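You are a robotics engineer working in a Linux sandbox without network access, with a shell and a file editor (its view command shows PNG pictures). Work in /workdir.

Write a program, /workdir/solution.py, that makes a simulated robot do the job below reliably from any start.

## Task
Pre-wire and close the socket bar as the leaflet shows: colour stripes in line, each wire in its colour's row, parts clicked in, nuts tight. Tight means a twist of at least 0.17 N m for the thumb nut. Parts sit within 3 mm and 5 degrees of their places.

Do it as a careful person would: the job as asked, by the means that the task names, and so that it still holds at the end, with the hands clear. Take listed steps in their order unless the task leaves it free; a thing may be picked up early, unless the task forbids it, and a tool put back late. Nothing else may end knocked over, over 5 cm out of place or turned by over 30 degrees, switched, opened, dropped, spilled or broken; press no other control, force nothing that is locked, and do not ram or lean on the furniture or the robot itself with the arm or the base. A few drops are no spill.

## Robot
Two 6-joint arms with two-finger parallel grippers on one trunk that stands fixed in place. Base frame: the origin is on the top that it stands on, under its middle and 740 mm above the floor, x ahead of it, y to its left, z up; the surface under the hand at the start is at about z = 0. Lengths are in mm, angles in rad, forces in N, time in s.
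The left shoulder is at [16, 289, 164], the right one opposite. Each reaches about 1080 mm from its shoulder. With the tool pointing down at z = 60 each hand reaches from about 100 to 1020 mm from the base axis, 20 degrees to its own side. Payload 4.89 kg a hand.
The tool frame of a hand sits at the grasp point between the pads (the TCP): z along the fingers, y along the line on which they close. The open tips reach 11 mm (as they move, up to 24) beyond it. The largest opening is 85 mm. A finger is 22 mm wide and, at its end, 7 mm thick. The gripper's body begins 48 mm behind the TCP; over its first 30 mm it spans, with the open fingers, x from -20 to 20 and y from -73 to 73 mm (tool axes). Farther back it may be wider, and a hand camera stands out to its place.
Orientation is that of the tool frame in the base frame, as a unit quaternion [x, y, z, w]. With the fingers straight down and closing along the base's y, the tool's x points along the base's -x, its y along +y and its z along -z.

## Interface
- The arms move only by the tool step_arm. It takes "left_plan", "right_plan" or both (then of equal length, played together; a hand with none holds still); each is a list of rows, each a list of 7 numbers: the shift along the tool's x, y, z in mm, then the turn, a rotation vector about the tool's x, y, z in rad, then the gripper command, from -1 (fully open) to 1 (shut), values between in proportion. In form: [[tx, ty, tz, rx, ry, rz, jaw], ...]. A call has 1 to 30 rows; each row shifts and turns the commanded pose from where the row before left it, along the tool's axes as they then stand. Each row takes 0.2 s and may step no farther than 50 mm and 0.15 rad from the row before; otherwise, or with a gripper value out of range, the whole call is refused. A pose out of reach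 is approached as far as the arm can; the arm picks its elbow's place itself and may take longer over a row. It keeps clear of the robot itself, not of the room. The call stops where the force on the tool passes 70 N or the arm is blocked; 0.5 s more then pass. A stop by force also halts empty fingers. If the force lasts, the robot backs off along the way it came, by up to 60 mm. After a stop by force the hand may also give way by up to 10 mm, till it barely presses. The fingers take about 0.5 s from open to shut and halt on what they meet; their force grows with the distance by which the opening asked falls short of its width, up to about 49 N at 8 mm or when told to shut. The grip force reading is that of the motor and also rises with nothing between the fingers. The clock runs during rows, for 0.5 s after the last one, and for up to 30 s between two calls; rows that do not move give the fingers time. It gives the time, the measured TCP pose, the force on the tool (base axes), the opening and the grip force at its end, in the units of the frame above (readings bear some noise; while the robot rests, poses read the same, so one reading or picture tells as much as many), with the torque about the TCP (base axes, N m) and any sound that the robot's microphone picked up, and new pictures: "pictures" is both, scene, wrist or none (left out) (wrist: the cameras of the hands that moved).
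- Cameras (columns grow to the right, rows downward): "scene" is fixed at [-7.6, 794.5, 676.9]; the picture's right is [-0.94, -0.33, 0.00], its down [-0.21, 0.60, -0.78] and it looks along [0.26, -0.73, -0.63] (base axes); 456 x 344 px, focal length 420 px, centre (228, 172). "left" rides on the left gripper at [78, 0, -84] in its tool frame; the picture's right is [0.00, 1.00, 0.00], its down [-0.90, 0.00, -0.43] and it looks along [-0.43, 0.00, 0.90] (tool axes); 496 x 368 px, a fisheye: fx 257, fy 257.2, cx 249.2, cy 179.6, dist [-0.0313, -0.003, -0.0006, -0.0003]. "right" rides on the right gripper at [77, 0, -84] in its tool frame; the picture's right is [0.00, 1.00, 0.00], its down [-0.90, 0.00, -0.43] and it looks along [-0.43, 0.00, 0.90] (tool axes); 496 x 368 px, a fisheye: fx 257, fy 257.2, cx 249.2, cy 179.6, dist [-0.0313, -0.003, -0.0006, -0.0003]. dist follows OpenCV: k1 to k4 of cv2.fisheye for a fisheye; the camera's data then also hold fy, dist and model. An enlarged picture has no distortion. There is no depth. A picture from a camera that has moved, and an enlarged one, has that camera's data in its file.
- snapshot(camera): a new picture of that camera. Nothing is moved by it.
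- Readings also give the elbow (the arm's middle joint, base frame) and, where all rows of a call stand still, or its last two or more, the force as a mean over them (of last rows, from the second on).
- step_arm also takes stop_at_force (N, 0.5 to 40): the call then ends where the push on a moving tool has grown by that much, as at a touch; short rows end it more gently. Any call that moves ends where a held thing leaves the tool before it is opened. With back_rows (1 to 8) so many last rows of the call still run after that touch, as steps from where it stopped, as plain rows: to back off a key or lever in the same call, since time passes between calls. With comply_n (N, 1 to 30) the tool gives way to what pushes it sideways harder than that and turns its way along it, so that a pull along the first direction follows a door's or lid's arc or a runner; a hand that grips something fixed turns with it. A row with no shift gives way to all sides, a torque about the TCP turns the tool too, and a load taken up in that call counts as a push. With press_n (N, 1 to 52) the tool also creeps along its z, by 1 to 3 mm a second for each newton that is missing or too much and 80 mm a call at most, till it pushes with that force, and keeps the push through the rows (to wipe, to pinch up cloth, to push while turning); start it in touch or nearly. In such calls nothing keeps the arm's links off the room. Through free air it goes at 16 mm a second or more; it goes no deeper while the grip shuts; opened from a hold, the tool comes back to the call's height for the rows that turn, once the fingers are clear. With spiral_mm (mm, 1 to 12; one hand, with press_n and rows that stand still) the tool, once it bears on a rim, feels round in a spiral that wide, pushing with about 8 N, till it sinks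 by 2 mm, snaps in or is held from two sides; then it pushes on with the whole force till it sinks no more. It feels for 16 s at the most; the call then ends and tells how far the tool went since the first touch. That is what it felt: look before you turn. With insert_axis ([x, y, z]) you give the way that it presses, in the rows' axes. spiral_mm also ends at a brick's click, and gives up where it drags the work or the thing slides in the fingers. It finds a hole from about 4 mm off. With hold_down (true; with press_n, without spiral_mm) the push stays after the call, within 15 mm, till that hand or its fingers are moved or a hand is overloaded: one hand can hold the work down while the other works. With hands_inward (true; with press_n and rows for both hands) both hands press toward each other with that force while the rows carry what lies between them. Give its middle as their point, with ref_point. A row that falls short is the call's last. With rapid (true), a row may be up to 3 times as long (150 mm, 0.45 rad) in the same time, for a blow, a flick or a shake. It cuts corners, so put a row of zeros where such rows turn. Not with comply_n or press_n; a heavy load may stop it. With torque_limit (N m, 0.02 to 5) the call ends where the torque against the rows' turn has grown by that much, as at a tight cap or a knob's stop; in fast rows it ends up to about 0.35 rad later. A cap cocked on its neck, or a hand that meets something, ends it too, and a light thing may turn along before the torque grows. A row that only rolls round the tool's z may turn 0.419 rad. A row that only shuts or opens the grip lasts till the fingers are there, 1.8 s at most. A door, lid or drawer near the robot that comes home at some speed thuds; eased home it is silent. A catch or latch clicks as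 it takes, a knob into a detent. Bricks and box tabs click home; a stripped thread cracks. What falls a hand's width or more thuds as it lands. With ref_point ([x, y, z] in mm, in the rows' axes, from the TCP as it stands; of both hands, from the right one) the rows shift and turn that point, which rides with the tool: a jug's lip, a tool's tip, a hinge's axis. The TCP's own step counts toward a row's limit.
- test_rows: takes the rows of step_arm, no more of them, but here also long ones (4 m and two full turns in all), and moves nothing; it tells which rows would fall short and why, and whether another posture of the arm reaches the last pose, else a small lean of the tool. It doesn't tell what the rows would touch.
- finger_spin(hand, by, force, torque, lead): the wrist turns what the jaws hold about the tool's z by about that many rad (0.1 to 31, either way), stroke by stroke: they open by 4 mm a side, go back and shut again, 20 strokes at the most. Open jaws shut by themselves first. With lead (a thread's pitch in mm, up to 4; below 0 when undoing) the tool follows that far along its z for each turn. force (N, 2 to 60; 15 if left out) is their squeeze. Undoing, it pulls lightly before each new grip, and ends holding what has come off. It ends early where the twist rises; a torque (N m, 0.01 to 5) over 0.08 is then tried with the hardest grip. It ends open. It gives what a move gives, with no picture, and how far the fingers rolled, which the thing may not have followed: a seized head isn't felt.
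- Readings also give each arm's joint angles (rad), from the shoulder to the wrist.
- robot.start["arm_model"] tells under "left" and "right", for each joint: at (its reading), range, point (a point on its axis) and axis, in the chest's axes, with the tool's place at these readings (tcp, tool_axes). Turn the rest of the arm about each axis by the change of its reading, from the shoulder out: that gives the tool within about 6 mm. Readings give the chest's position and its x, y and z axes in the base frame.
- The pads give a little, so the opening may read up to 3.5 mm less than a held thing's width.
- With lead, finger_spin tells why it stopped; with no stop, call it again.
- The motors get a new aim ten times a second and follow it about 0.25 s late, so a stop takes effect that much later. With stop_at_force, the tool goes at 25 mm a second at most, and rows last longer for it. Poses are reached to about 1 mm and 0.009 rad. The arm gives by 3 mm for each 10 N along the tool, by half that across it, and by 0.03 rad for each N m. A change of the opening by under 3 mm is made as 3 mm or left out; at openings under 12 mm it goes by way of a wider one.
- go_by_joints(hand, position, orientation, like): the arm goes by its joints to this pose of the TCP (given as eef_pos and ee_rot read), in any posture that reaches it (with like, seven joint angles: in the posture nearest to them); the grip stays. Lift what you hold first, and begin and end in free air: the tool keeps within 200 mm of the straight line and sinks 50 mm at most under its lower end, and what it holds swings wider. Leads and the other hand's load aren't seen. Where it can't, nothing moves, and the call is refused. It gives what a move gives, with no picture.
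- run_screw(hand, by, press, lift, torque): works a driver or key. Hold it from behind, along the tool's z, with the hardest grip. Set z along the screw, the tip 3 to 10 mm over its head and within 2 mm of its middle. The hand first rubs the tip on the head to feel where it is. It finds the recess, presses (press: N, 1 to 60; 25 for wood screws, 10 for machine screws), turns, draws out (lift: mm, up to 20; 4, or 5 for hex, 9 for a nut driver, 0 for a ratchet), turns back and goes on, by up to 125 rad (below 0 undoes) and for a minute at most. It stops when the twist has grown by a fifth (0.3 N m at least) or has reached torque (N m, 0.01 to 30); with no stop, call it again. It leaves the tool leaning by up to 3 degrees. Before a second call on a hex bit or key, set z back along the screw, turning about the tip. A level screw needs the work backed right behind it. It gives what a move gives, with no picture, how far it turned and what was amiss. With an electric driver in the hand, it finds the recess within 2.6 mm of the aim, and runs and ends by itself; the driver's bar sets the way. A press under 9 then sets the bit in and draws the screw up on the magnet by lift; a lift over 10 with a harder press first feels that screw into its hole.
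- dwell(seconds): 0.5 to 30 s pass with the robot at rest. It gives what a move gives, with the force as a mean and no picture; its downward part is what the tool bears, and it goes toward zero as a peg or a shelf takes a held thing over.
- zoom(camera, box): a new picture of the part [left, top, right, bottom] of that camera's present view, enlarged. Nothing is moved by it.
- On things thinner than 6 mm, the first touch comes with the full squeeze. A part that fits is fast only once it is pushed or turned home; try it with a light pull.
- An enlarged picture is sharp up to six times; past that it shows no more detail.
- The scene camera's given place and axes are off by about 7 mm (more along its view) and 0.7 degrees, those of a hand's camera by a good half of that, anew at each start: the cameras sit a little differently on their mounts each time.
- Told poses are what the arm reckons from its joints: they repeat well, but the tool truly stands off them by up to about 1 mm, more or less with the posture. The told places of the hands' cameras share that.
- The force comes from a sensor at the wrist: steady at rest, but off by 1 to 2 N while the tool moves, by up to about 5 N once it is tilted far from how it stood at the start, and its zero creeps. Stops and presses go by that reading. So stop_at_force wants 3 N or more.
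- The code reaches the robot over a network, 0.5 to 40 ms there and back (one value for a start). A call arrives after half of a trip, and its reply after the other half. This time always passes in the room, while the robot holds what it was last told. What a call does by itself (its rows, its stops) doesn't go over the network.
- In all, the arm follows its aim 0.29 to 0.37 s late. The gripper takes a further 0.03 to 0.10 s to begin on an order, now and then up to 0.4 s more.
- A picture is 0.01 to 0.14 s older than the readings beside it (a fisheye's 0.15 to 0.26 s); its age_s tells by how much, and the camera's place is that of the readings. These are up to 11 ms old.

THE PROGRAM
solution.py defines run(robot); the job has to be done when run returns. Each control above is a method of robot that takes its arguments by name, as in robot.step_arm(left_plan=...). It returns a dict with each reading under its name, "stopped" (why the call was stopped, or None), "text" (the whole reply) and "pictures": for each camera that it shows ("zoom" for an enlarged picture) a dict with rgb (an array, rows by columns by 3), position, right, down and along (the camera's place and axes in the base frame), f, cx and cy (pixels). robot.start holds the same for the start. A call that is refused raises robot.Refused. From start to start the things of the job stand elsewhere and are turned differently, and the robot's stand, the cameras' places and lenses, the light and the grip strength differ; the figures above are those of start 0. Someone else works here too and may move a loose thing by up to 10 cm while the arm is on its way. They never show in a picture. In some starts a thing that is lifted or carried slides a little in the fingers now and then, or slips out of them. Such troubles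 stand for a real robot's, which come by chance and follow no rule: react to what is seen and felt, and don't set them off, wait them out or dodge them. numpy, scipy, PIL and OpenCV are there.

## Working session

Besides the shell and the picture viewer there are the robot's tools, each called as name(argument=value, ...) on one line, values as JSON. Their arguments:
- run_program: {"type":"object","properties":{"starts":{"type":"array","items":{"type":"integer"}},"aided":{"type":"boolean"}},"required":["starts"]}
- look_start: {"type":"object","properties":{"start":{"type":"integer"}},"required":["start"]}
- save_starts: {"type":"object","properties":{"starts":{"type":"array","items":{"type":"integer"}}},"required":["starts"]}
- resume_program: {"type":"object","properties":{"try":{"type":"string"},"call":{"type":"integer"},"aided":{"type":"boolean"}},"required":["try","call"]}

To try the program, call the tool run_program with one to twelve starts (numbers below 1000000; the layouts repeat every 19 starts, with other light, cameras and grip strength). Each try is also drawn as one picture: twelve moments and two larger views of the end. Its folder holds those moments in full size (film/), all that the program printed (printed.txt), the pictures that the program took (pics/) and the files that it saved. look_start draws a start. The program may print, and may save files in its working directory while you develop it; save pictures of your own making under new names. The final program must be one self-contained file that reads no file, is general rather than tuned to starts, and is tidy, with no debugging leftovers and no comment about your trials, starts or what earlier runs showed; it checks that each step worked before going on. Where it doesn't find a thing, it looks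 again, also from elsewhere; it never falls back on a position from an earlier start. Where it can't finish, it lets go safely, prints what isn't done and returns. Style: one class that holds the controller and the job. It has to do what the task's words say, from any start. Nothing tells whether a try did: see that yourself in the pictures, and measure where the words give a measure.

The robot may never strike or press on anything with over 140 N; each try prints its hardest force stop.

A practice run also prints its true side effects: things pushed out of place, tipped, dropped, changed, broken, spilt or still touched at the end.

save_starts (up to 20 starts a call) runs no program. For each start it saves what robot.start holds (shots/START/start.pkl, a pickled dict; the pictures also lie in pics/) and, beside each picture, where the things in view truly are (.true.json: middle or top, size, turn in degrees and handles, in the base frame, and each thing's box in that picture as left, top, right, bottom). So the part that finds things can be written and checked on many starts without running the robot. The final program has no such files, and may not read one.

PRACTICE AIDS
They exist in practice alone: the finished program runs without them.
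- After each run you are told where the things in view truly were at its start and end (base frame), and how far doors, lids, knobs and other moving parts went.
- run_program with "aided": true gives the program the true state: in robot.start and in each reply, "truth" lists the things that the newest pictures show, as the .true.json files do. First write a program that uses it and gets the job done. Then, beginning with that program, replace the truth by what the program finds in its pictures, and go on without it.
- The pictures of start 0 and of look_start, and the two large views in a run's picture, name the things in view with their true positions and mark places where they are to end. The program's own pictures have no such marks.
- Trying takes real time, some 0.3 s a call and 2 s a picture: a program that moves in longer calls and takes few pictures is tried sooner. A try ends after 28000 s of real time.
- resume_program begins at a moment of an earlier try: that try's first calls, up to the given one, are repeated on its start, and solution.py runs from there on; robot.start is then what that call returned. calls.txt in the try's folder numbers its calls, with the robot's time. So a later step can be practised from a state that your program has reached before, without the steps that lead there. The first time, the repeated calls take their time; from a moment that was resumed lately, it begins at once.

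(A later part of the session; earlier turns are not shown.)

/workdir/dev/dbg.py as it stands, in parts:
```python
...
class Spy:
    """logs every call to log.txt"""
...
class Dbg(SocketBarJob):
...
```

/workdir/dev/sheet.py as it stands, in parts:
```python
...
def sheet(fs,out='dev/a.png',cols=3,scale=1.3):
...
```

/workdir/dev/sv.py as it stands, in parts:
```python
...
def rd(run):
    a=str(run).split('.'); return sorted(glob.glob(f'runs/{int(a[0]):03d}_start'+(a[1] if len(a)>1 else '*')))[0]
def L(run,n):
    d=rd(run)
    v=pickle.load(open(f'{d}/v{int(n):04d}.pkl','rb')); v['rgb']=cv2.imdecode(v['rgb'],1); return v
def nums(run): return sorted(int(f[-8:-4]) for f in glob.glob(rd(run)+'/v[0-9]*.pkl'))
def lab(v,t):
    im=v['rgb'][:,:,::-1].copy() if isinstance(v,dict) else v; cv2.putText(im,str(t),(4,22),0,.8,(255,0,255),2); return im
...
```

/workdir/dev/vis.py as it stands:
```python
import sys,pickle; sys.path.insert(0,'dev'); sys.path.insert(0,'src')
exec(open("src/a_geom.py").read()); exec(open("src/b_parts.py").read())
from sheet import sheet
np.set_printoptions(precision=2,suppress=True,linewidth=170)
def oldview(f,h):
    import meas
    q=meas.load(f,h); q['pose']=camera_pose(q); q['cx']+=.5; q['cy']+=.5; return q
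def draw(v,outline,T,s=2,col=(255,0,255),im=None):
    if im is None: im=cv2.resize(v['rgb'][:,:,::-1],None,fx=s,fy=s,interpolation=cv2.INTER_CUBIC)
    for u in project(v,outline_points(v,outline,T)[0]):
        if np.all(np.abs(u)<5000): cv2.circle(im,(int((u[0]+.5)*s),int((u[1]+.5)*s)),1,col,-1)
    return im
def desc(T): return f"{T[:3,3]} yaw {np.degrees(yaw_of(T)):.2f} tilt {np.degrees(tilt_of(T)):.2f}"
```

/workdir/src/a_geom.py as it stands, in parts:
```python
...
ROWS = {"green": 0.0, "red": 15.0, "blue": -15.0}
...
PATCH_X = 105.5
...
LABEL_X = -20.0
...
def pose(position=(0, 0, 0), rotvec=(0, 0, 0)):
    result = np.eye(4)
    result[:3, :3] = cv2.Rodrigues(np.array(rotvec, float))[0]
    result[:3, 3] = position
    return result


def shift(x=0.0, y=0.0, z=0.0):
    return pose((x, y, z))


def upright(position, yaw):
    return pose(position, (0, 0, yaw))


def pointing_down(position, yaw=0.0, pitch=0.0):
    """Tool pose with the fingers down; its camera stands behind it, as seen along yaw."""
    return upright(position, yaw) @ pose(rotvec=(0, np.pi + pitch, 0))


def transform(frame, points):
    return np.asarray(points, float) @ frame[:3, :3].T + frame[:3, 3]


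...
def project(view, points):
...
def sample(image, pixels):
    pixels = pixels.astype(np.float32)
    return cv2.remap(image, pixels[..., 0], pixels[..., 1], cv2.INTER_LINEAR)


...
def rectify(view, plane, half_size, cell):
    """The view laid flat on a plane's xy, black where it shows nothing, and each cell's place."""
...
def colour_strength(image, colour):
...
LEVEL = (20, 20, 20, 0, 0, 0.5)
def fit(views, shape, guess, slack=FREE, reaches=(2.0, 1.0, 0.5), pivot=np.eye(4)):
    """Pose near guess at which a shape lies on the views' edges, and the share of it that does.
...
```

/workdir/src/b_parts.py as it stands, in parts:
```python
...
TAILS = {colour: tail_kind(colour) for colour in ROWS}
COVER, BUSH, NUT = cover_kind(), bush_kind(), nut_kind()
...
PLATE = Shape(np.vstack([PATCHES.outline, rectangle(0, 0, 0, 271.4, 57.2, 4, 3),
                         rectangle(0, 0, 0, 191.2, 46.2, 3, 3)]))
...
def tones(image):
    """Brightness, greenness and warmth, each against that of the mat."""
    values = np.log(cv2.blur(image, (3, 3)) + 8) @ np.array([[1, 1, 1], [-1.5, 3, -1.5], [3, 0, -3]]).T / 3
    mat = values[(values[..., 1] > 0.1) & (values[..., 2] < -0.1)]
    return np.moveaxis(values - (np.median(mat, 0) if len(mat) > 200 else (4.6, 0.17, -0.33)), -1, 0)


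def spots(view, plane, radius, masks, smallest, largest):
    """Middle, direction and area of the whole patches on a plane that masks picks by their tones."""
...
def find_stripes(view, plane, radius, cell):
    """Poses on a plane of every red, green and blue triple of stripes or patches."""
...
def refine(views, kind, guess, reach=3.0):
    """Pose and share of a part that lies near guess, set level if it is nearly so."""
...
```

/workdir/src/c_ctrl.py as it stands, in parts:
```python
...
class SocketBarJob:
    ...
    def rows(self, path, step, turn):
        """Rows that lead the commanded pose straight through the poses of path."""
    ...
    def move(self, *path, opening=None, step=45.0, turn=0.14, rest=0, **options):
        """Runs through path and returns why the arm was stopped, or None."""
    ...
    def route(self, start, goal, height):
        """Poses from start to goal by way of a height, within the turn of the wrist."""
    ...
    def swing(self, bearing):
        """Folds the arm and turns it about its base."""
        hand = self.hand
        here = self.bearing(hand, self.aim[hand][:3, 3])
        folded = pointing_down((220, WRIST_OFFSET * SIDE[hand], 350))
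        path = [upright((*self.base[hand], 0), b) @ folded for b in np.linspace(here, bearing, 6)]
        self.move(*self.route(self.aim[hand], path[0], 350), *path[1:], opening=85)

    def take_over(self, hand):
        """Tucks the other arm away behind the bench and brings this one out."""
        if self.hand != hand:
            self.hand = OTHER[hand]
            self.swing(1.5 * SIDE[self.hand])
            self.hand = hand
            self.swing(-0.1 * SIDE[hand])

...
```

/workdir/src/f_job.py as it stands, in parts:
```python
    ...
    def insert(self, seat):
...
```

View /workdir/dev/a.png

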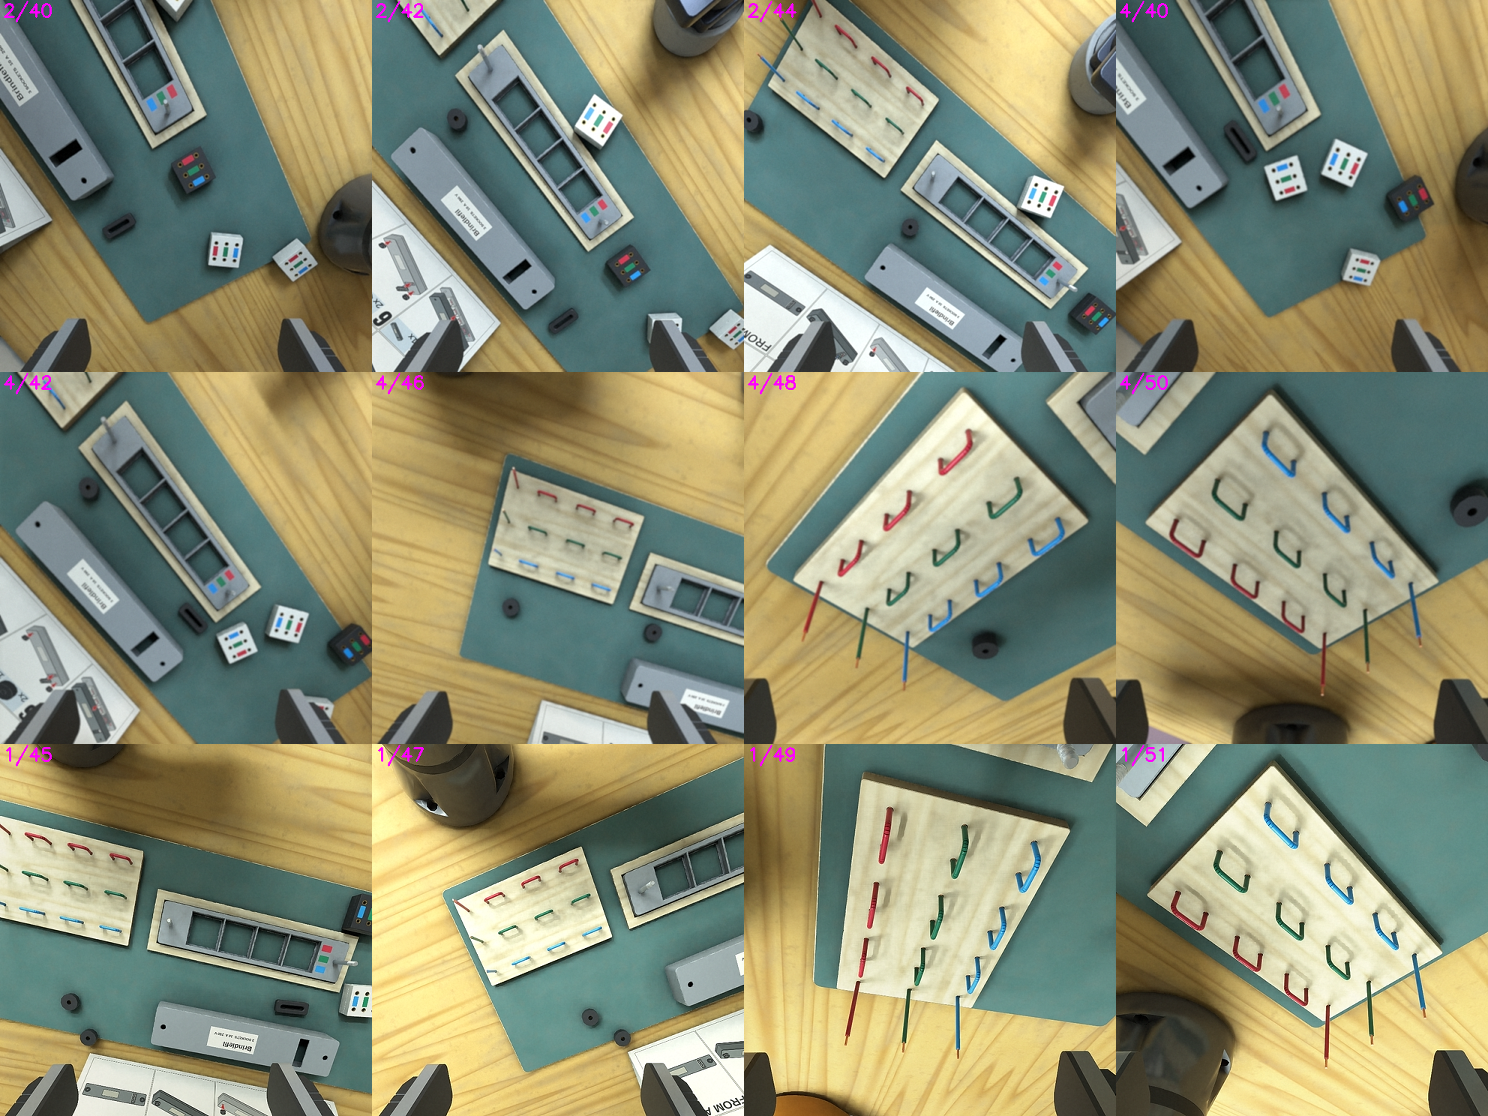

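```bash
cd /workdir && cat > dev/t6.py <<'EOP'

def run(robot):
    j=Dbg(Spy(robot)); j.hand='left'; j.swing(0.1); j.hand=None; j.take_over('right')
    b=j.base['left']; print(b, j.base['right'])
    j.move(*j.route(j.aim['right'],pointing_down((360,330,200),1.2),300),opening=56,rest=2)
    out=[]
    for az in (-0.9,0,0.7):
      d=np.array([np.cos(az),np.sin(az)])
      for z,lean in ((45,0),(45,.35),(130,0),(250,0),(340,0)):
        row=[]
        for h in np.arange(8)*np.pi/4:
            lo,hi=40,280
            def T(r): return shift(*(b+d*r),z)@pose(rotvec=lean*np.array([-d[1],d[0],0]))@pointing_down((0,0,0),az+h)
            for i in range(6):
                r=(lo+hi)/2
                path=j.route(j.aim['right'],T(300),200)[::2]+[T(300),T(r)]
                t=robot.test_rows(right_plan=j.rows(path,400,1.5))['text']
                if 'fall short' in t: lo=r; why=t
                else: hi=r
            row.append(f"{hi:.0f}{'b' if 'body' in why else 'a' if 'other arm' in why else 'x'}")
        print(az,z,lean,*row)
EOP
./mk t6; cat > dev/y.py <<'EOP'
import sys; sys.path.insert(0,'dev')
from sv import *
for r in ['26','33.1','33.2','33.3','33.4','33.5','33.6','25.21','25.30','25.31','25.32','25.34','25.35']:
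  N=nums(r); bar=L(r,N[-1])['bar'] if r[:2]=='25' else L(r,N[15])['bar']
  for n in (N[3],N[10]):
    v=L(r,n)
    g=find_stripes(v,bar@shift(PATCH_X),45,.5)
    if not g: print(r,n,'none'); continue
    def c(x,y): return np.median(sample(v['rgb'],project(v,transform(g[0],[[(x+a,y+b,0) for a in(-2,0,2) for b in(-1,0,1)]])))[0],0)
    grey=c(0,7.5)
    print(r,v['hand'][0],'grey',grey.astype(int),(np.log(grey+12)-np.log(grey[1]+12))[[0,2]],'green',c(0,0).astype(int),[round(float(colour_strength(c(0,y),k)),2) for k,y in ROWS.items()])
EOP
python3 dev/y.py
```

```text
26 l grey [128 147 160] [-0.13  0.08] green [ 35 124  92] [1.93, 1.99, 2.51]
26 r grey [131 150 164] [-0.12  0.08] green [ 33 124  93] [2.01, 2.05, 2.68]
33.1 l grey [150 155 157] [-0.03  0.01] green [ 42 129  89] [1.75, 2.41, 2.14]
33.1 r grey [133 145 145] [-0.08  0.  ] green [ 35 120  81] [1.88, 2.32, 2.08]
33.2 l grey [144 158 170] [-0.09  0.07] green [ 42 135 100] [1.82, 2.16, 2.45]
33.2 r grey [140 157 170] [-0.11  0.07] green [ 38 134 100] [1.95, 2.07, 2.49]
33.3 l grey [126 138 141] [-0.08  0.02] green [ 35 115  80] [1.81, 2.36, 2.33]
33.3 r grey [127 139 142] [-0.08  0.02] green [ 33 117  80] [1.91, 2.36, 2.29]
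33.4 l grey [125 143 153] [-0.12  0.06] green [ 34 121  89] [1.93, 2.09, 2.55]
33.4 r grey [131 148 156] [-0.11  0.05] green [ 34 124  90] [1.97, 2.2, 2.56]
33.5 l grey [133 146 151] [-0.09  0.03] green [ 37 122  86] [1.83, 2.3, 2.41]
33.5 r grey [114 126 131] [-0.09  0.04] green [ 28 106  73] [1.97, 2.33, 2.32]
33.6 l grey [134 152 160] [-0.12  0.05] green [ 40 129  94] [1.81, 2.03, 2.33]
33.6 r grey [118 138 147] [-0.14  0.06] green [ 30 117  84] [2.04, 2.03, 2.57]
25.21 l grey [128 149 162] [-0.14  0.08] green [ 36 125  93] [1.91, 2.01, 2.57]
25.21 27 none
25.30 11 none
25.30 27 none
25.31 l grey [110 131 146] [-0.16  0.1 ] green [ 30 109  83] [1.92, 1.92, 2.73]
25.31 27 none
25.32 11 none
25.32 27 none
25.34 l grey [128 148 159] [-0.13  0.07] green [ 35 122  90] [1.9, 2.08, 2.57]
25.34 27 none
25.35 l grey [116 132 142] [-0.12  0.07] green [ 32 110  80] [1.85, 2.12, 2.59]
25.35 27 none
```

run_program(starts=[5])

```text
start 5: the program ran to its end; ended at 30 s after 724 calls; force stops 0; side effects: none; picture: runs/034_start5/film.png
truly, at the start (base frame, mm): back cover middle [390.0, 140.0, 28.0], turned -89.0 degrees; switch module middle [200.0, 440.0, 21.0], turned -88.0 degrees; socket module middle [211.0, 340.0, 21.0], turned -57.0 degrees; socket module middle [221.0, 516.0, 18.0], turned 60.0 degrees; socket module middle [304.0, 456.0, 21.0], turned 62.0 degrees; blue link wire middle [275.0, -82.0, 24.0], turned -90.0 degrees; blue link wire middle [275.0, -136.0, 24.0], turned -90.0 degrees; blue link wire middle [275.0, -190.0, 24.0], turned -90.0 degrees; blue tail wire middle [273.0, -230.0, 45.0], turned -90.0 degrees; cable bush middle [386.0, 318.0, 15.0], turned 19.0 degrees; thumb nut middle [411.0, -89.0, 16.0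], turned 65.0 degrees; thumb nut middle [341.0, -209.0, 16.0], turned -85.0 degrees; socket bar leaflet middle [572.0, 168.0, 133.0], turned -90.0 degrees
truly, at the end (base frame, mm): back cover middle [390.0, 140.0, 28.0], turned -89.0 degrees; switch module middle [200.0, 440.0, 21.0], turned -88.0 degrees; socket module middle [211.0, 340.0, 21.0], turned -57.0 degrees; socket module middle [221.0, 516.0, 18.0], turned 60.0 degrees; socket module middle [304.0, 456.0, 21.0], turned 62.0 degrees; blue link wire middle [275.0, -82.0, 24.0], turned -90.0 degrees; cable bush middle [386.0, 318.0, 15.0], turned 19.0 degrees; thumb nut middle [411.0, -89.0, 16.0], turned 65.0 degrees; socket bar leaflet middle [572.0, 168.0, 133.0], turned -90.0 degrees; socket bar frame middle [250.0, 120.0, 41.0], turned -90.0 degrees; socket bar board middle [295.0, 120.0, 9.0], turned -90.0 degrees
[ 60. 420.] [  60. -420.]
-0.9 45 0 179a 141b 164b 141b 134a 141b 164b 145b
-0.9 45 0.35 134a 138b 145b 138b 111b 138b 145b 138b
-0.9 130 0 149a 122a 141a 126a 115a 122a 141a 126a
-0.9 250 0 138a 138a 138a 138a 138a 138a 138a 138a
-0.9 340 0 171a 171a 171a 171a 171a 171a 171a 171a
0 45 0 175a 145b 160b 138b 138b 145b 160b 138b
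0 45 0.35 280x 280x 280x 280x 280x 280x 280x 280x
0 130 0 141a 119a 138a 122a 111a 119a 138a 122a
0 250 0 280x 280x 280x 280x 280x 280x 280x 280x
0 340 0 280x 280x 280x 280x 280x 280x 280x 280x
0.7 45 0 280x 280x 280x 280x 280x 280x 280x 280x
0.7 45 0.35 280x 280x 280x 280x 280x 280x 280x 280x
0.7 130 0 280x 280x 280x 280x 280x 280x 280x 280x
0.7 250 0 280x 280x 280x 280x 280x 280x 280x 280x
0.7 340 0 280x 280x 280x 280x 280x 280x 280x 280x
```

```bash
cd /workdir && cat > dev/y.py <<'EOP'
import sys; sys.path.insert(0,'dev')
from sv import *
for r,n,c in (('33.2',42,(390,40)),('33.4',42,(440,90)),('33.1',45,(440,-110)),('26',43,(469,19))):
    v=L(r,n); T=upright((*c,49),np.radians(91))
    im,g=rectify(v,T,(150,60),.8); b,gr,w=tones(im)
    f=lambda x,y:[round(float(np.median(a[(abs(g[...,0]-x)<4)&(abs(g[...,1]-y)<3)])),2) for a in (b,gr,w)]
    print(r,'label',f(-45,10),f(5,-10),'body',f(45,0),f(-90,0),'slot',f(84,0))
    for lev in (.3,.4,.5,.6,.7):
        print('  ',lev,[(m.round(),int(a)) for m,y,a in spots(v,shift(*v['point'][:2],49),250,lambda b,g,w:[(b>lev)&(w<.45)],500,5000)])
    print(fit([v],COVER.shape,T,LEVEL,(4.,2.,1.),shift(LABEL_X))[1])
V=[L('33.4',n) for n in (48,50)]; bar=V[0]['bar']
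for v in V:
  for c,y in (('green',19),('red',64),('blue',-26)):
    k=TAILS[c]; T,s=refine(V,k,bar@pose((-351,y,-12.5),(-.06,.05,0)),2.)
    px=project(v,transform(T,[[(0,0,z) for z in range(13,65,7)]]))
    print(c,round(s,2),sample(colour_strength(cv2.blur(v['rgb'],(3,3)),c),px)[0],sample(v['rgb'],px)[0,4])
for n in (45,47):
    v=L('33.1',n); print([(m.round(),int(a)) for m,y,a in spots(v,shift(*v['point'][:2],18),250,lambda b,g,w:[(b<-.1)&(g<-.075)&(w<.55)],100,5000)])
print(inv(v['bar'])@[493.8,-342,15,1])
EOP
python3 dev/y.py
```

```text
33.2 label [0.96, -0.13, 0.32] [0.8, -0.14, 0.31] body [0.58, -0.14, 0.19] [0.55, -0.14, 0.19] slot [-1.24, 0.0, -0.01]
   0.3 [(array([183.,  35.,  49.]), 2006), (array([273., 328.,  49.]), 2821)]
   0.4 [(array([236., -74.,  49.]), 1472), (array([182.,  36.,  49.]), 1951), (array([234., 132.,  49.]), 953), (array([267., 127.,  49.]), 571), (array([273., 329.,  49.]), 2799)]
   0.5 [(array([390.,  20.,  49.]), 2276), (array([182.,  36.,  49.]), 1895), (array([273., 329.,  49.]), 2780)]
   0.6 [(array([390.,  20.,  49.]), 2124), (array([182.,  36.,  49.]), 1845), (array([273., 329.,  49.]), 2760)]
   0.7 [(array([480.,  32.,  49.]), 2301), (array([390.,  20.,  49.]), 1958), (array([182.,  36.,  49.]), 1776), (array([274., 329.,  49.]), 2749)]
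0.7066115702479339
33.4 label [1.04, -0.13, 0.29] [0.79, -0.14, 0.29] body [0.67, -0.14, 0.17] [0.62, -0.14, 0.18] slot [-0.59, -0.01, -0.01]
   0.3 [(array([294., -32.,  49.]), 1428), (array([289., 165.,  49.]), 3671), (array([336., 253.,  49.]), 2131), (array([264., 276.,  49.]), 2087), (array([329., 376.,  49.]), 3127)]
   0.4 [(array([283., -36.,  49.]), 775), (array([276.,  93.,  49.]), 630), (array([279., 182.,  49.]), 1488), (array([336., 254.,  49.]), 2052), (array([264., 277.,  49.]), 2008), (array([329., 376.,  49.]), 3127)]
   0.5 [(array([441.,  69.,  49.]), 2420), (array([270., 186.,  49.]), 561), (array([336., 254.,  49.]), 1961), (array([264., 277.,  49.]), 1943), (array([329., 376.,  49.]), 3127)]
   0.6 [(array([441.,  69.,  49.]), 2228), (array([336., 254.,  49.]), 1851), (array([264., 277.,  49.]), 1869), (array([329., 376.,  49.]), 3127)]
   0.7 [(array([441.,  69.,  49.]), 2062), (array([336., 255.,  49.]), 1738), (array([264., 277.,  49.]), 1777), (array([329., 376.,  49.]), 3127)]
0.6384297520661157
33.1 label [0.9, -0.16, 0.31] [0.46, -0.16, 0.31] body [0.49, -0.15, 0.2] [0.53, -0.15, 0.2] slot [-0.89, -0.01, -0.02]
   0.3 [(array([346.,  20.,  49.]), 955)]
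   0.4 [(array([ 308., -245.,   49.]), 1415), (array([345.,  22.,  49.]), 746)]
   0.5 [(array([ 441., -130.,   49.]), 2282)]
   0.6 [(array([ 441., -130.,   49.]), 2121)]
   0.7 [(array([ 317., -401.,   49.]), 831), (array([ 442., -130.,   49.]), 1989)]
0.9144736842105263
26 label [1.0, -0.14, 0.31] [0.91, -0.14, 0.31] body [0.59, -0.14, 0.19] [0.6, -0.14, 0.2] slot [-0.65, 0.01, -0.07]
   0.3 [(array([205.,  76.,  49.]), 1873), (array([323., 236.,  49.]), 2210), (array([352., 286.,  49.]), 1682)]
   0.4 [(array([ 289., -131.,   49.]), 1058), (array([205.,  76.,  49.]), 1844), (array([285.,  81.,  49.]), 812), (array([323., 236.,  49.]), 2134), (array([352., 286.,  49.]), 1682)]
   0.5 [(array([469.,  -1.,  49.]), 2304), (array([205.,  76.,  49.]), 1807), (array([323., 236.,  49.]), 2065), (array([352., 286.,  49.]), 1682)]
   0.6 [(array([469.,  -1.,  49.]), 2150), (array([204.,  76.,  49.]), 1791), (array([323., 237.,  49.]), 1911), (array([352., 286.,  49.]), 1682)]
   0.7 [(array([469.,  -1.,  49.]), 2015), (array([573.,  40.,  49.]), 4442), (array([204.,  76.,  49.]), 1741), (array([324., 238.,  49.]), 1756), (array([352., 286.,  49.]), 1682)]
0.8760330578512396
green 0.56 [0.47 0.5  0.77 0.61 0.59 0.61 0.63 0.58] [50 78 51]
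red 0.78 [1.76 1.71 2.28 2.37 2.57 2.58 2.71 2.61] [147  44  43]
blue 0.52 [0.89 1.01 1.51 1.13 1.21 1.38 1.41 1.39] [ 52 101 140]
green 0.56 [0.39 0.45 0.67 0.48 0.53 0.53 0.6  0.58] [36 58 35]
red 0.78 [1.19 1.29 2.   2.01 2.1  2.18 2.29 2.33] [99 34 27]
blue 0.52 [0.88 1.07 1.44 1.24 1.57 1.53 1.5  1.62] [ 33  86 124]
[(array([ 110., -406.,   18.]), 4291), (array([ 570., -381.,   18.]), 4120), (array([ 444., -378.,   18.]), 510), (array([ 494., -342.,   18.]), 502), (array([380., -47.,  18.]), 985), (array([429., -10.,  18.]), 131)]
[(array([ 448., -628.,   18.]), 2080), (array([ 444., -377.,   18.]), 503), (array([ 105., -372.,   18.]), 299), (array([ 494., -342.,   18.]), 497), (array([ 572., -309.,   18.]), 3302), (array([ 300., -201.,   18.]), 2226), (array([ 545., -156.,   18.]), 3413)]
[-211.83 -193.01   -6.56    1.  ]
```

```bash
cd /workdir && sed -n '/===== 1 /,/RETRY/p' runs/033_start1/log.txt | cut -c1-330 | tail -8; python3 - <<'EOP'
import sys; sys.path.insert(0,'dev')
from sv import *
import re
N=nums('33.1'); ims=[lab(L('33.1',n),f'1/{n}') for n in N if 128<n<136][:2]
for r in ('33.3','33.2'):
    txt=open(rd(r)+'/log.txt').read(); n=int(re.findall(r'view (\d+)\n   bar',txt)[0]); v=L(r,n)
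    ims.append(lab(draw(v,PLATE.outline,v['bar'],s=1),f'{r}/{n}'))
sheet(ims,cols=2,scale=1.2)
EOP
```

```text
   view 79
   locate socket module [141.54 270.09  26.58] r[0. 0.] yaw 138.45 1.0 d 0.35
#80 170s step r [140.7, 269.0, 67.3] y138.5 t0.3 F[0.4, -0.2, 0.6] o55.9 g0.2  
#81 172s step r [140.4, 269.4, 36.9] y138.5 t0.1 F[0.5, 0.0, 0.6] o55.9 g0.0 {'stop_at_force': 10} 
#82 174s step r [140.6, 269.5, 37.4] y138.5 t0.1 F[0.6, -0.4, 0.5] o44.9 g38.9  
#83 175s step r [140.5, 269.5, 52.6] y138.5 t0.1 F[0.3, -0.1, -0.4] o44.9 g38.1  
#84 177s step r [206.3, 115.1, 140.4] y118.7 t0.7 F[0.5, -0.5, 0.5] o0.0 g28.2  stopped in row 8 (right hand): the held thing left the tool; the commanded pose is now the measured one heard: thud
   RETRY the socket module slipped out of the fingers
```

```bash
cd /workdir && ls && wc -l src/*.py dev/*.py && cat mk && cat src/a_geom.py
```

```text
dev
mk
old
pics
runs
shots
solution.py
src
start0
  363 src/a_geom.py
  298 src/b_parts.py
  180 src/c_ctrl.py
  149 src/d_look.py
   68 src/e_plan.py
  184 src/f_job.py
   29 dev/an.py
   41 dev/ba.py
   50 dev/base.py
   17 dev/col1.py
   53 dev/dbg.py
   10 dev/ed.py
    4 dev/full.py
    8 dev/link1.py
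   31 dev/meas.py
   14 dev/mont.py
   20 dev/sheet.py
   22 dev/sv.py
   36 dev/t1.py
   28 dev/t2.py
   21 dev/t3.py
   13 dev/t4.py
   11 dev/t5.py
   21 dev/t6.py
   10 dev/truth.py
   13 dev/vis.py
   13 dev/x.py
   19 dev/y.py
 1726 total
#!/bin/bash
# mk full [LIMIT] | mk res RUN CALL [LIMIT] | mk tN
cd /workdir
case $1 in
 full) mkr="Dbg(Spy(robot))"; lim=${2:-99};;
 res) mkr="Dbg.restore(robot,'$2',$3)"; lim=${4:-99};;
 *) cat src/[a-y]_*.py dev/dbg.py dev/$1.py > solution.py; python3 -c "import ast;ast.parse(open('solution.py').read())"; exit;;
esac
cat src/[a-y]_*.py dev/dbg.py > solution.py
cat >> solution.py <<EOR
def run(robot):
  j=$mkr; del STEPS[$lim:]
  try: j.run()
  except Exception: j.say(traceback.format_exc()); print(traceback.format_exc()[-600:])
EOR
python3 -c "import ast;ast.parse(open('solution.py').read())" && echo built
"""Assembles the socket bar: modules, link wires, tail wires, back cover, cable bush, thumb nuts.

Lengths are in mm and poses are 4x4 matrices. Every part has its x axis along the bar, toward the
end with the colour patches, and its z axis up; the red row then lies at +y. The origin of a wire
is at its lower tips, that of any other part in the middle of its top face.
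"""
from dataclasses import dataclass
from itertools import combinations, product

import cv2
import numpy as np
from numpy.linalg import inv, norm
from scipy.ndimage import binary_fill_holes
from scipy.optimize import least_squares
from scipy.spatial.transform import Rotation

HANDS = ("left", "right")
OTHER = {"left": "right", "right": "left"}
SIDE = {"left": -1, "right": 1}
WRIST_OFFSET = 134.0
CLEAR_HEIGHT = 115.0
STIFFNESS = 3.0
FINGER_ROOM = 11.0
PICK_HOVER = 55.0
NUT_TORQUE = 0.25
ROWS = {"green": 0.0, "red": 15.0, "blue": -15.0}
PLATE_TOP = 20.5
MAT_TOP = -12.5
RACK_TOP = -2.5
LEAFLET_Y = -215.0
PATCH_X = 105.5
WINDOWS_X = (72.0, 24.0, -24.0, -72.0)
LINKS_X = (48.0, 0.0, -48.0)
TAILS_X = 84.0
LABEL_X = -20.0
STUDS_X = (-122.0, 122.0)
STUD_HEIGHT = 53.2
MODULE_TOP = 14.4
COVER_TOP = 41.0
BUSH_TOP = 51.6
NUT_TOP = 56.0
HOLE_X = 12.0
HOLE_DEPTH = 9.5
WIRE_RADIUS = 1.65
CORE_RADIUS = 0.87
CORE_LENGTH = 10.0
LINK_HEIGHT = 28.7
BEND_RADIUS = 5.0
# Turn against the bar, pitch, distance and sideways offset of the views that calibrate a camera.
CALIBRATION_VIEWS = ((-1.6, 0.0, 280, 0), (-1.3, 0.5, 215, -70), (-0.6, -0.15, 215, 0),
                     (0.0, 0.45, 300, -90), (0.6, -0.15, 215, 0), (1.3, 0.5, 215, 70),
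                     (1.8, 0.1, 230, 70))


# ---------------------------------------------------------------- geometry

def pose(position=(0, 0, 0), rotvec=(0, 0, 0)):
    result = np.eye(4)
    result[:3, :3] = cv2.Rodrigues(np.array(rotvec, float))[0]
    result[:3, 3] = position
    return result


def shift(x=0.0, y=0.0, z=0.0):
    return pose((x, y, z))


def upright(position, yaw):
    return pose(position, (0, 0, yaw))


def pointing_down(position, yaw=0.0, pitch=0.0):
    """Tool pose with the fingers down; its camera stands behind it, as seen along yaw."""
    return upright(position, yaw) @ pose(rotvec=(0, np.pi + pitch, 0))


def transform(frame, points):
    return np.asarray(points, float) @ frame[:3, :3].T + frame[:3, 3]


def rotvec_of(frame):
    return Rotation.from_matrix(frame[:3, :3]).as_rotvec()


def yaw_of(frame):
    return np.arctan2(frame[1, 0], frame[0, 0])


def heading_of(tool):
    """The yaw of pointing_down that leads to a tool pose."""
    return np.arctan2(-tool[0, 1], tool[1, 1])


def tilt_of(frame):
    return np.arccos(np.clip(frame[2, 2], -1, 1))


def distance(first, second):
    return norm(first[:3, 3] - second[:3, 3])


def angle_between(first, second):
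    return norm(rotvec_of(inv(first) @ second))


def wrap(angle):
    return (angle + np.pi) % (2 * np.pi) - np.pi


def unit(vectors):
    return vectors / norm(vectors, axis=-1, keepdims=True)


# ---------------------------------------------------------------- boxes
# A box is its lowest and its highest corner; a solid is a pose with a stack of boxes in it.

def box(x, y, z):
    """Each axis is given as a range or as a half width."""
    return np.array([(-span, span) if np.isscalar(span) else span for span in (x, y, z)], float).T


def corners(boxes):
    return np.array([corner for each in boxes for corner in product(*each.T)])


def edge_points(each):
    """Points along the edges of a box."""
    return np.vstack([np.linspace(a, b, int(norm(b - a) / 3) + 2)
                      for a, b in combinations(corners([each]), 2) if np.sum(a != b) == 1])


def least_gap(boxes, points):
    """The least distance from boxes to points in their frame; below zero where one is inside."""
    beyond = np.maximum(boxes[:, None, 0] - points, points - boxes[:, None, 1])
    gaps = norm(np.maximum(beyond, 0), axis=2) + np.minimum(beyond.max(2), 0)
    return gaps.min(initial=100.0)


def hidden_by(frame, boxes, eye, points):
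    eye, points = transform(inv(frame), eye), transform(inv(frame), points)
    crossings = (boxes[:, :, None] - eye) / (points - eye + 1e-9)
    enter, leave = crossings.min(1).max(2), crossings.max(1).min(2)
    return np.any((enter < leave) & (enter < 1) & (enter > 0), 0)


def tip_reach(opening):
    """How far the finger tips stand beyond the TCP."""
    return np.sqrt(57.0 ** 2 - (opening / 2 - 6.2) ** 2) - 33.0


def gripper_boxes(opening, closing_to=85.0):
    """Fingers, linkage, body, camera and wrist in the tool frame."""
    tip, inner = tip_reach(min(opening, closing_to)), opening / 2
    finger = [(11, 6.5, (tip - 38, tip)), (8, 13.5, (tip - 44, tip - 6.5)),
              (14, 20, (tip - 44, tip - 39))]
    boxes = [box(x, sorted((s * inner, s * (inner + y))), z) for x, y, z in finger for s in (1, -1)]
    return np.array(boxes + [box(14, inner + 32, (-48, tip - 44)),
                             box(19, min(73, inner + 42), (-60, tip - 55)),
                             box(20, 73, (-100, -48)), box((-56, 100), 20, (-123, -80)),
                             box(45, 45, (-260, -95))])


# ---------------------------------------------------------------- cameras
# A view is a picture with its camera's true pose and the solids that may hide things in it.

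def camera_pose(picture):
    result = shift(*picture["position"])
    axes = np.column_stack([picture["right"], picture["down"], picture["along"]])
    result[:3, :3] = Rotation.from_matrix(axes).as_matrix()
    return result


def project(view, points):
    x, y, z = np.moveaxis((points - view["pose"][:3, 3]) @ view["pose"][:3, :3], -1, 0)
    if view.get("model") == "fisheye":
        radius = np.hypot(x, y) + 1e-9
        angle = np.arctan2(radius, z)
        bent = angle * (1 + sum(k * angle ** (2 * i + 2) for i, k in enumerate(view["dist"])))
        x, y = x * bent / radius, y * bent / radius
    else:
        x, y = x / np.maximum(z, 1), y / np.maximum(z, 1)
    return np.stack([view["cx"] - 0.5 + view["f"] * x,
                     view["cy"] - 0.5 + view.get("fy", view["f"]) * y], -1)


def sample(image, pixels):
    pixels = pixels.astype(np.float32)
    return cv2.remap(image, pixels[..., 0], pixels[..., 1], cv2.INTER_LINEAR)


def in_sight(view, points, solids=(), margin=2):
    pixels, size = project(view, points), np.array(view["rgb"].shape[1::-1])
    seen = np.all((pixels > margin) & (pixels < size - 1 - margin), -1)
    for frame, boxes in [*view["solids"], *solids]:
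        seen &= ~hidden_by(frame, boxes, view["pose"][:3, 3], points)
    return seen


def pixel_size(view, point):
    return norm(point - view["pose"][:3, 3]) / view["f"]


def rectify(view, plane, half_size, cell):
    """The view laid flat on a plane's xy, black where it shows nothing, and each cell's place."""
    xs, ys = (np.arange(-half, half + cell / 2, cell) for half in half_size)
    grid = np.stack(np.meshgrid(xs, ys, [0.0]), -1)[:, :, 0]
    points = transform(plane, grid)
    seen = in_sight(view, points.reshape(-1, 3)).reshape(*grid.shape[:2], 1)
    return (sample(view["rgb"], project(view, points)) + np.float32(0.1)) * seen, grid


def colour_strength(image, colour):
    red, green, blue = np.moveaxis(np.log(image.astype(np.float32) + 12), -1, 0)
    if colour == "red":
        return (red - np.maximum(green, blue)) / 0.38
    if colour == "blue":
        return np.minimum((blue - red) / 0.62, (blue - green) / 0.18)
    return np.minimum((green - red) / 0.55, (green - blue) / 0.12)


def blobs(mask, grid, smallest, largest):
    """The cells, in plane coordinates, of every patch of the mask whose area is within limits."""
    count, labels, stats, _ = cv2.connectedComponentsWithStats(mask.astype(np.uint8))
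    area = stats[:, cv2.CC_STAT_AREA] * (grid[0, 1, 0] - grid[0, 0, 0]) ** 2
    return [grid[labels == i] for i in range(1, count) if smallest <= area[i] <= largest]


# ---------------------------------------------------------------- outlines and their fit
# An outline is an array of rows: a point, the edge's direction there, and a signed radius that is
# zero for a sharp edge and otherwise stands for one flank of a round rod.

def line(start, end, radius=0.0, gap=1.0):
    start, end = np.array(start, float), np.array(end, float)
    count = max(2, int(norm(end - start) / gap))
    points = np.linspace(start, end, count)
    flanks = (radius, -radius) if radius else (0.0,)
    return np.vstack([np.c_[points, np.tile([*unit(end - start), r], (count, 1))] for r in flanks])


def circle(x, y, z, radius, count=16, start=0.0, end=2 * np.pi):
    angle = start + (np.arange(count) + 0.5) * (end - start) / count
    cos, sin, zero = np.cos(angle), np.sin(angle), np.zeros(count)
    return np.c_[x + radius * cos, y + radius * sin, zero + z, -sin, cos, zero, zero]


def rectangle(x, y, z, length, width, corner=1.5, gap=1.0):
    a, b = length / 2, width / 2
    return np.vstack([line((x - a + corner, y + s * b, z), (x + a - corner, y + s * b, z), gap=gap)
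                      for s in (1, -1)] +
                     [line((x + s * a, y - b + corner, z), (x + s * a, y + b - corner, z), gap=gap)
                      for s in (1, -1)])


def rounded(z, length, width, radius):
    """A rectangle round the z axis whose corners are arcs."""
    arcs = [circle(x * (length / 2 - radius), y * (width / 2 - radius), z, radius, 6,
                   i * np.pi / 2, (i + 1) * np.pi / 2)
            for i, (x, y) in enumerate(((1, 1), (-1, 1), (-1, -1), (1, -1)))]
    return np.vstack([rectangle(0, 0, z, length, width, radius - 0.1), *arcs])


def moved(outline, frame):
    return np.c_[transform(frame, outline[:, :3]), outline[:, 3:6] @ frame[:3, :3].T, outline[:, 6]]


def outline_points(view, outline, frame):
    points = transform(frame, outline[:, :3])
    along = outline[:, 3:6] @ frame[:3, :3].T
    across = unit(np.cross(along, points - view["pose"][:3, 3]))
    return points + across * outline[:, 6:], along, across


def edge_image(view, colour):
    """The smoothed picture, with a further channel that brings out a wire's colour."""
    if ("edges", colour) not in view:
        image = np.sqrt(view["rgb"].astype(np.float32) + 8)
        if colour:
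            image = np.dstack([0.6 * image, 5 * np.clip(colour_strength(view["rgb"], colour), 0.3, 1.3)])
        view["edges", colour] = cv2.GaussianBlur(image, (0, 0), 1.0)
    return view["edges", colour]


def find_edges(view, outline, frame, reach, colour=None):
    """For each outline point: the nearby edge's pixel, its normal in pixels a mm, and its worth."""
    points, along, across = outline_points(view, outline, frame)
    pixels = project(view, points)
    tangent = unit(project(view, points + 0.1 * along) - pixels)
    normal = tangent[:, ::-1] * (1, -1)
    normal *= np.sum((project(view, points + across) - pixels) * normal, 1, keepdims=True)
    step = 0.7 / np.median(norm(normal, axis=1))
    offsets = np.arange(-int(reach / step) - 3, int(reach / step) + 4) * step
    profile = sample(edge_image(view, colour), pixels[:, None] + offsets[:, None] * normal[:, None])
    rise = profile[:, 2:] - profile[:, :-2]
    slope = norm(rise, axis=2)
    if colour:
        slope *= rise[..., 3] * np.sign(outline[:, 6:]) < 0.05
    offsets = offsets[1:-1]
    peaks = (slope[:, 1:-1] >= slope[:, :-2]) & (slope[:, 1:-1] > slope[:, 2:])
    merit = np.sqrt(slope[:, 1:-1]) * peaks * np.exp(-0.7 * (offsets[1:-1] / reach) ** 2)
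    best, index = merit.argmax(1) + 1, np.arange(len(points))
    before, peak, after = slope[index, best - 1], slope[index, best], slope[index, best + 1]
    found = offsets[best] + step * 0.5 * (after - before) / (2 * peak - before - after + 1e-6)
    worth = np.clip(peak / 0.5, 0, 1) * (peak > 0.1) * (merit.max(1) > 0)
    return pixels + np.clip(found, -2 * reach, 2 * reach)[:, None] * normal, normal, worth


def edge_errors(view, outline, frame, edges):
    pixels, normal, _ = edges
    miss = project(view, outline_points(view, outline, frame)[0]) - pixels
    return np.sum(miss * normal, 1) / np.sum(normal ** 2, 1)


@dataclass
class Shape:
    """An outline, the boxes with which the thing hides parts of it, and a wire's colour."""
    outline: np.ndarray
    body: np.ndarray = None
    colour: str = None

    def visible(self, view, frame):
        solids = [] if self.body is None else [(frame, self.body)]
        return self.outline[in_sight(view, outline_points(view, self.outline, frame)[0], solids, 8)]


EVIDENCE = 600.0
FREE = (20, 20, 20, 0.5, 0.5, 0.5)
LEVEL = (20, 20, 20, 0, 0, 0.5)


def fit(views, shape, guess, slack=FREE, reaches=(2.0, 1.0, 0.5), pivot=np.eye(4)):
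    """Pose near guess at which a shape lies on the views' edges, and the share of it that does.

    slack tells how far the pose may well differ from guess, along and about the axes of pivot, a
    frame within the shape.
    """
    slack, change = np.array(slack, float), np.zeros(6)
    before, after = guess @ pivot, inv(pivot)

    def placed(values):
        return before @ pose(*(values * slack).reshape(2, 3)) @ after

    def misses(values):
        frame = placed(values)
        return np.concatenate([edge_errors(v, o, frame, e) for (v, o), e in zip(seen, edges)])

    for reach in reaches:
        seen = [(view, shape.visible(view, placed(change))) for view in views]
        seen = [(view, part) for view, part in seen if len(part) > 10]
        if not seen:
            return guess, 0.0
        edges = [find_edges(view, part, placed(change), reach, shape.colour) for view, part in seen]
        worth = np.concatenate([e[2] for e in edges])
        for widths in reach * np.geomspace(0.8, 0.25, 8).reshape(2, 4):
            errors, step = misses(change), np.zeros(6)
            slopes = np.column_stack([misses(change + nudge) - errors for nudge in 1e-3 * np.eye(6)]) * 1e3
            for width in widths:
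                weights = EVIDENCE / len(worth) * worth / (1 + ((errors + slopes @ step) / width) ** 2) ** 2
                weighted = slopes.T * weights
                step = -np.linalg.solve(weighted @ slopes + np.eye(6), weighted @ errors + change)
            change = change + step
    close = max(0.3, 0.7 * pixel_size(views[0], before[:3, 3]))
    matched = (np.abs(misses(change)) < close) & (worth > 0)
    return placed(change), matched.sum() / max(len(matched), 0.2 * len(shape.outline))
```

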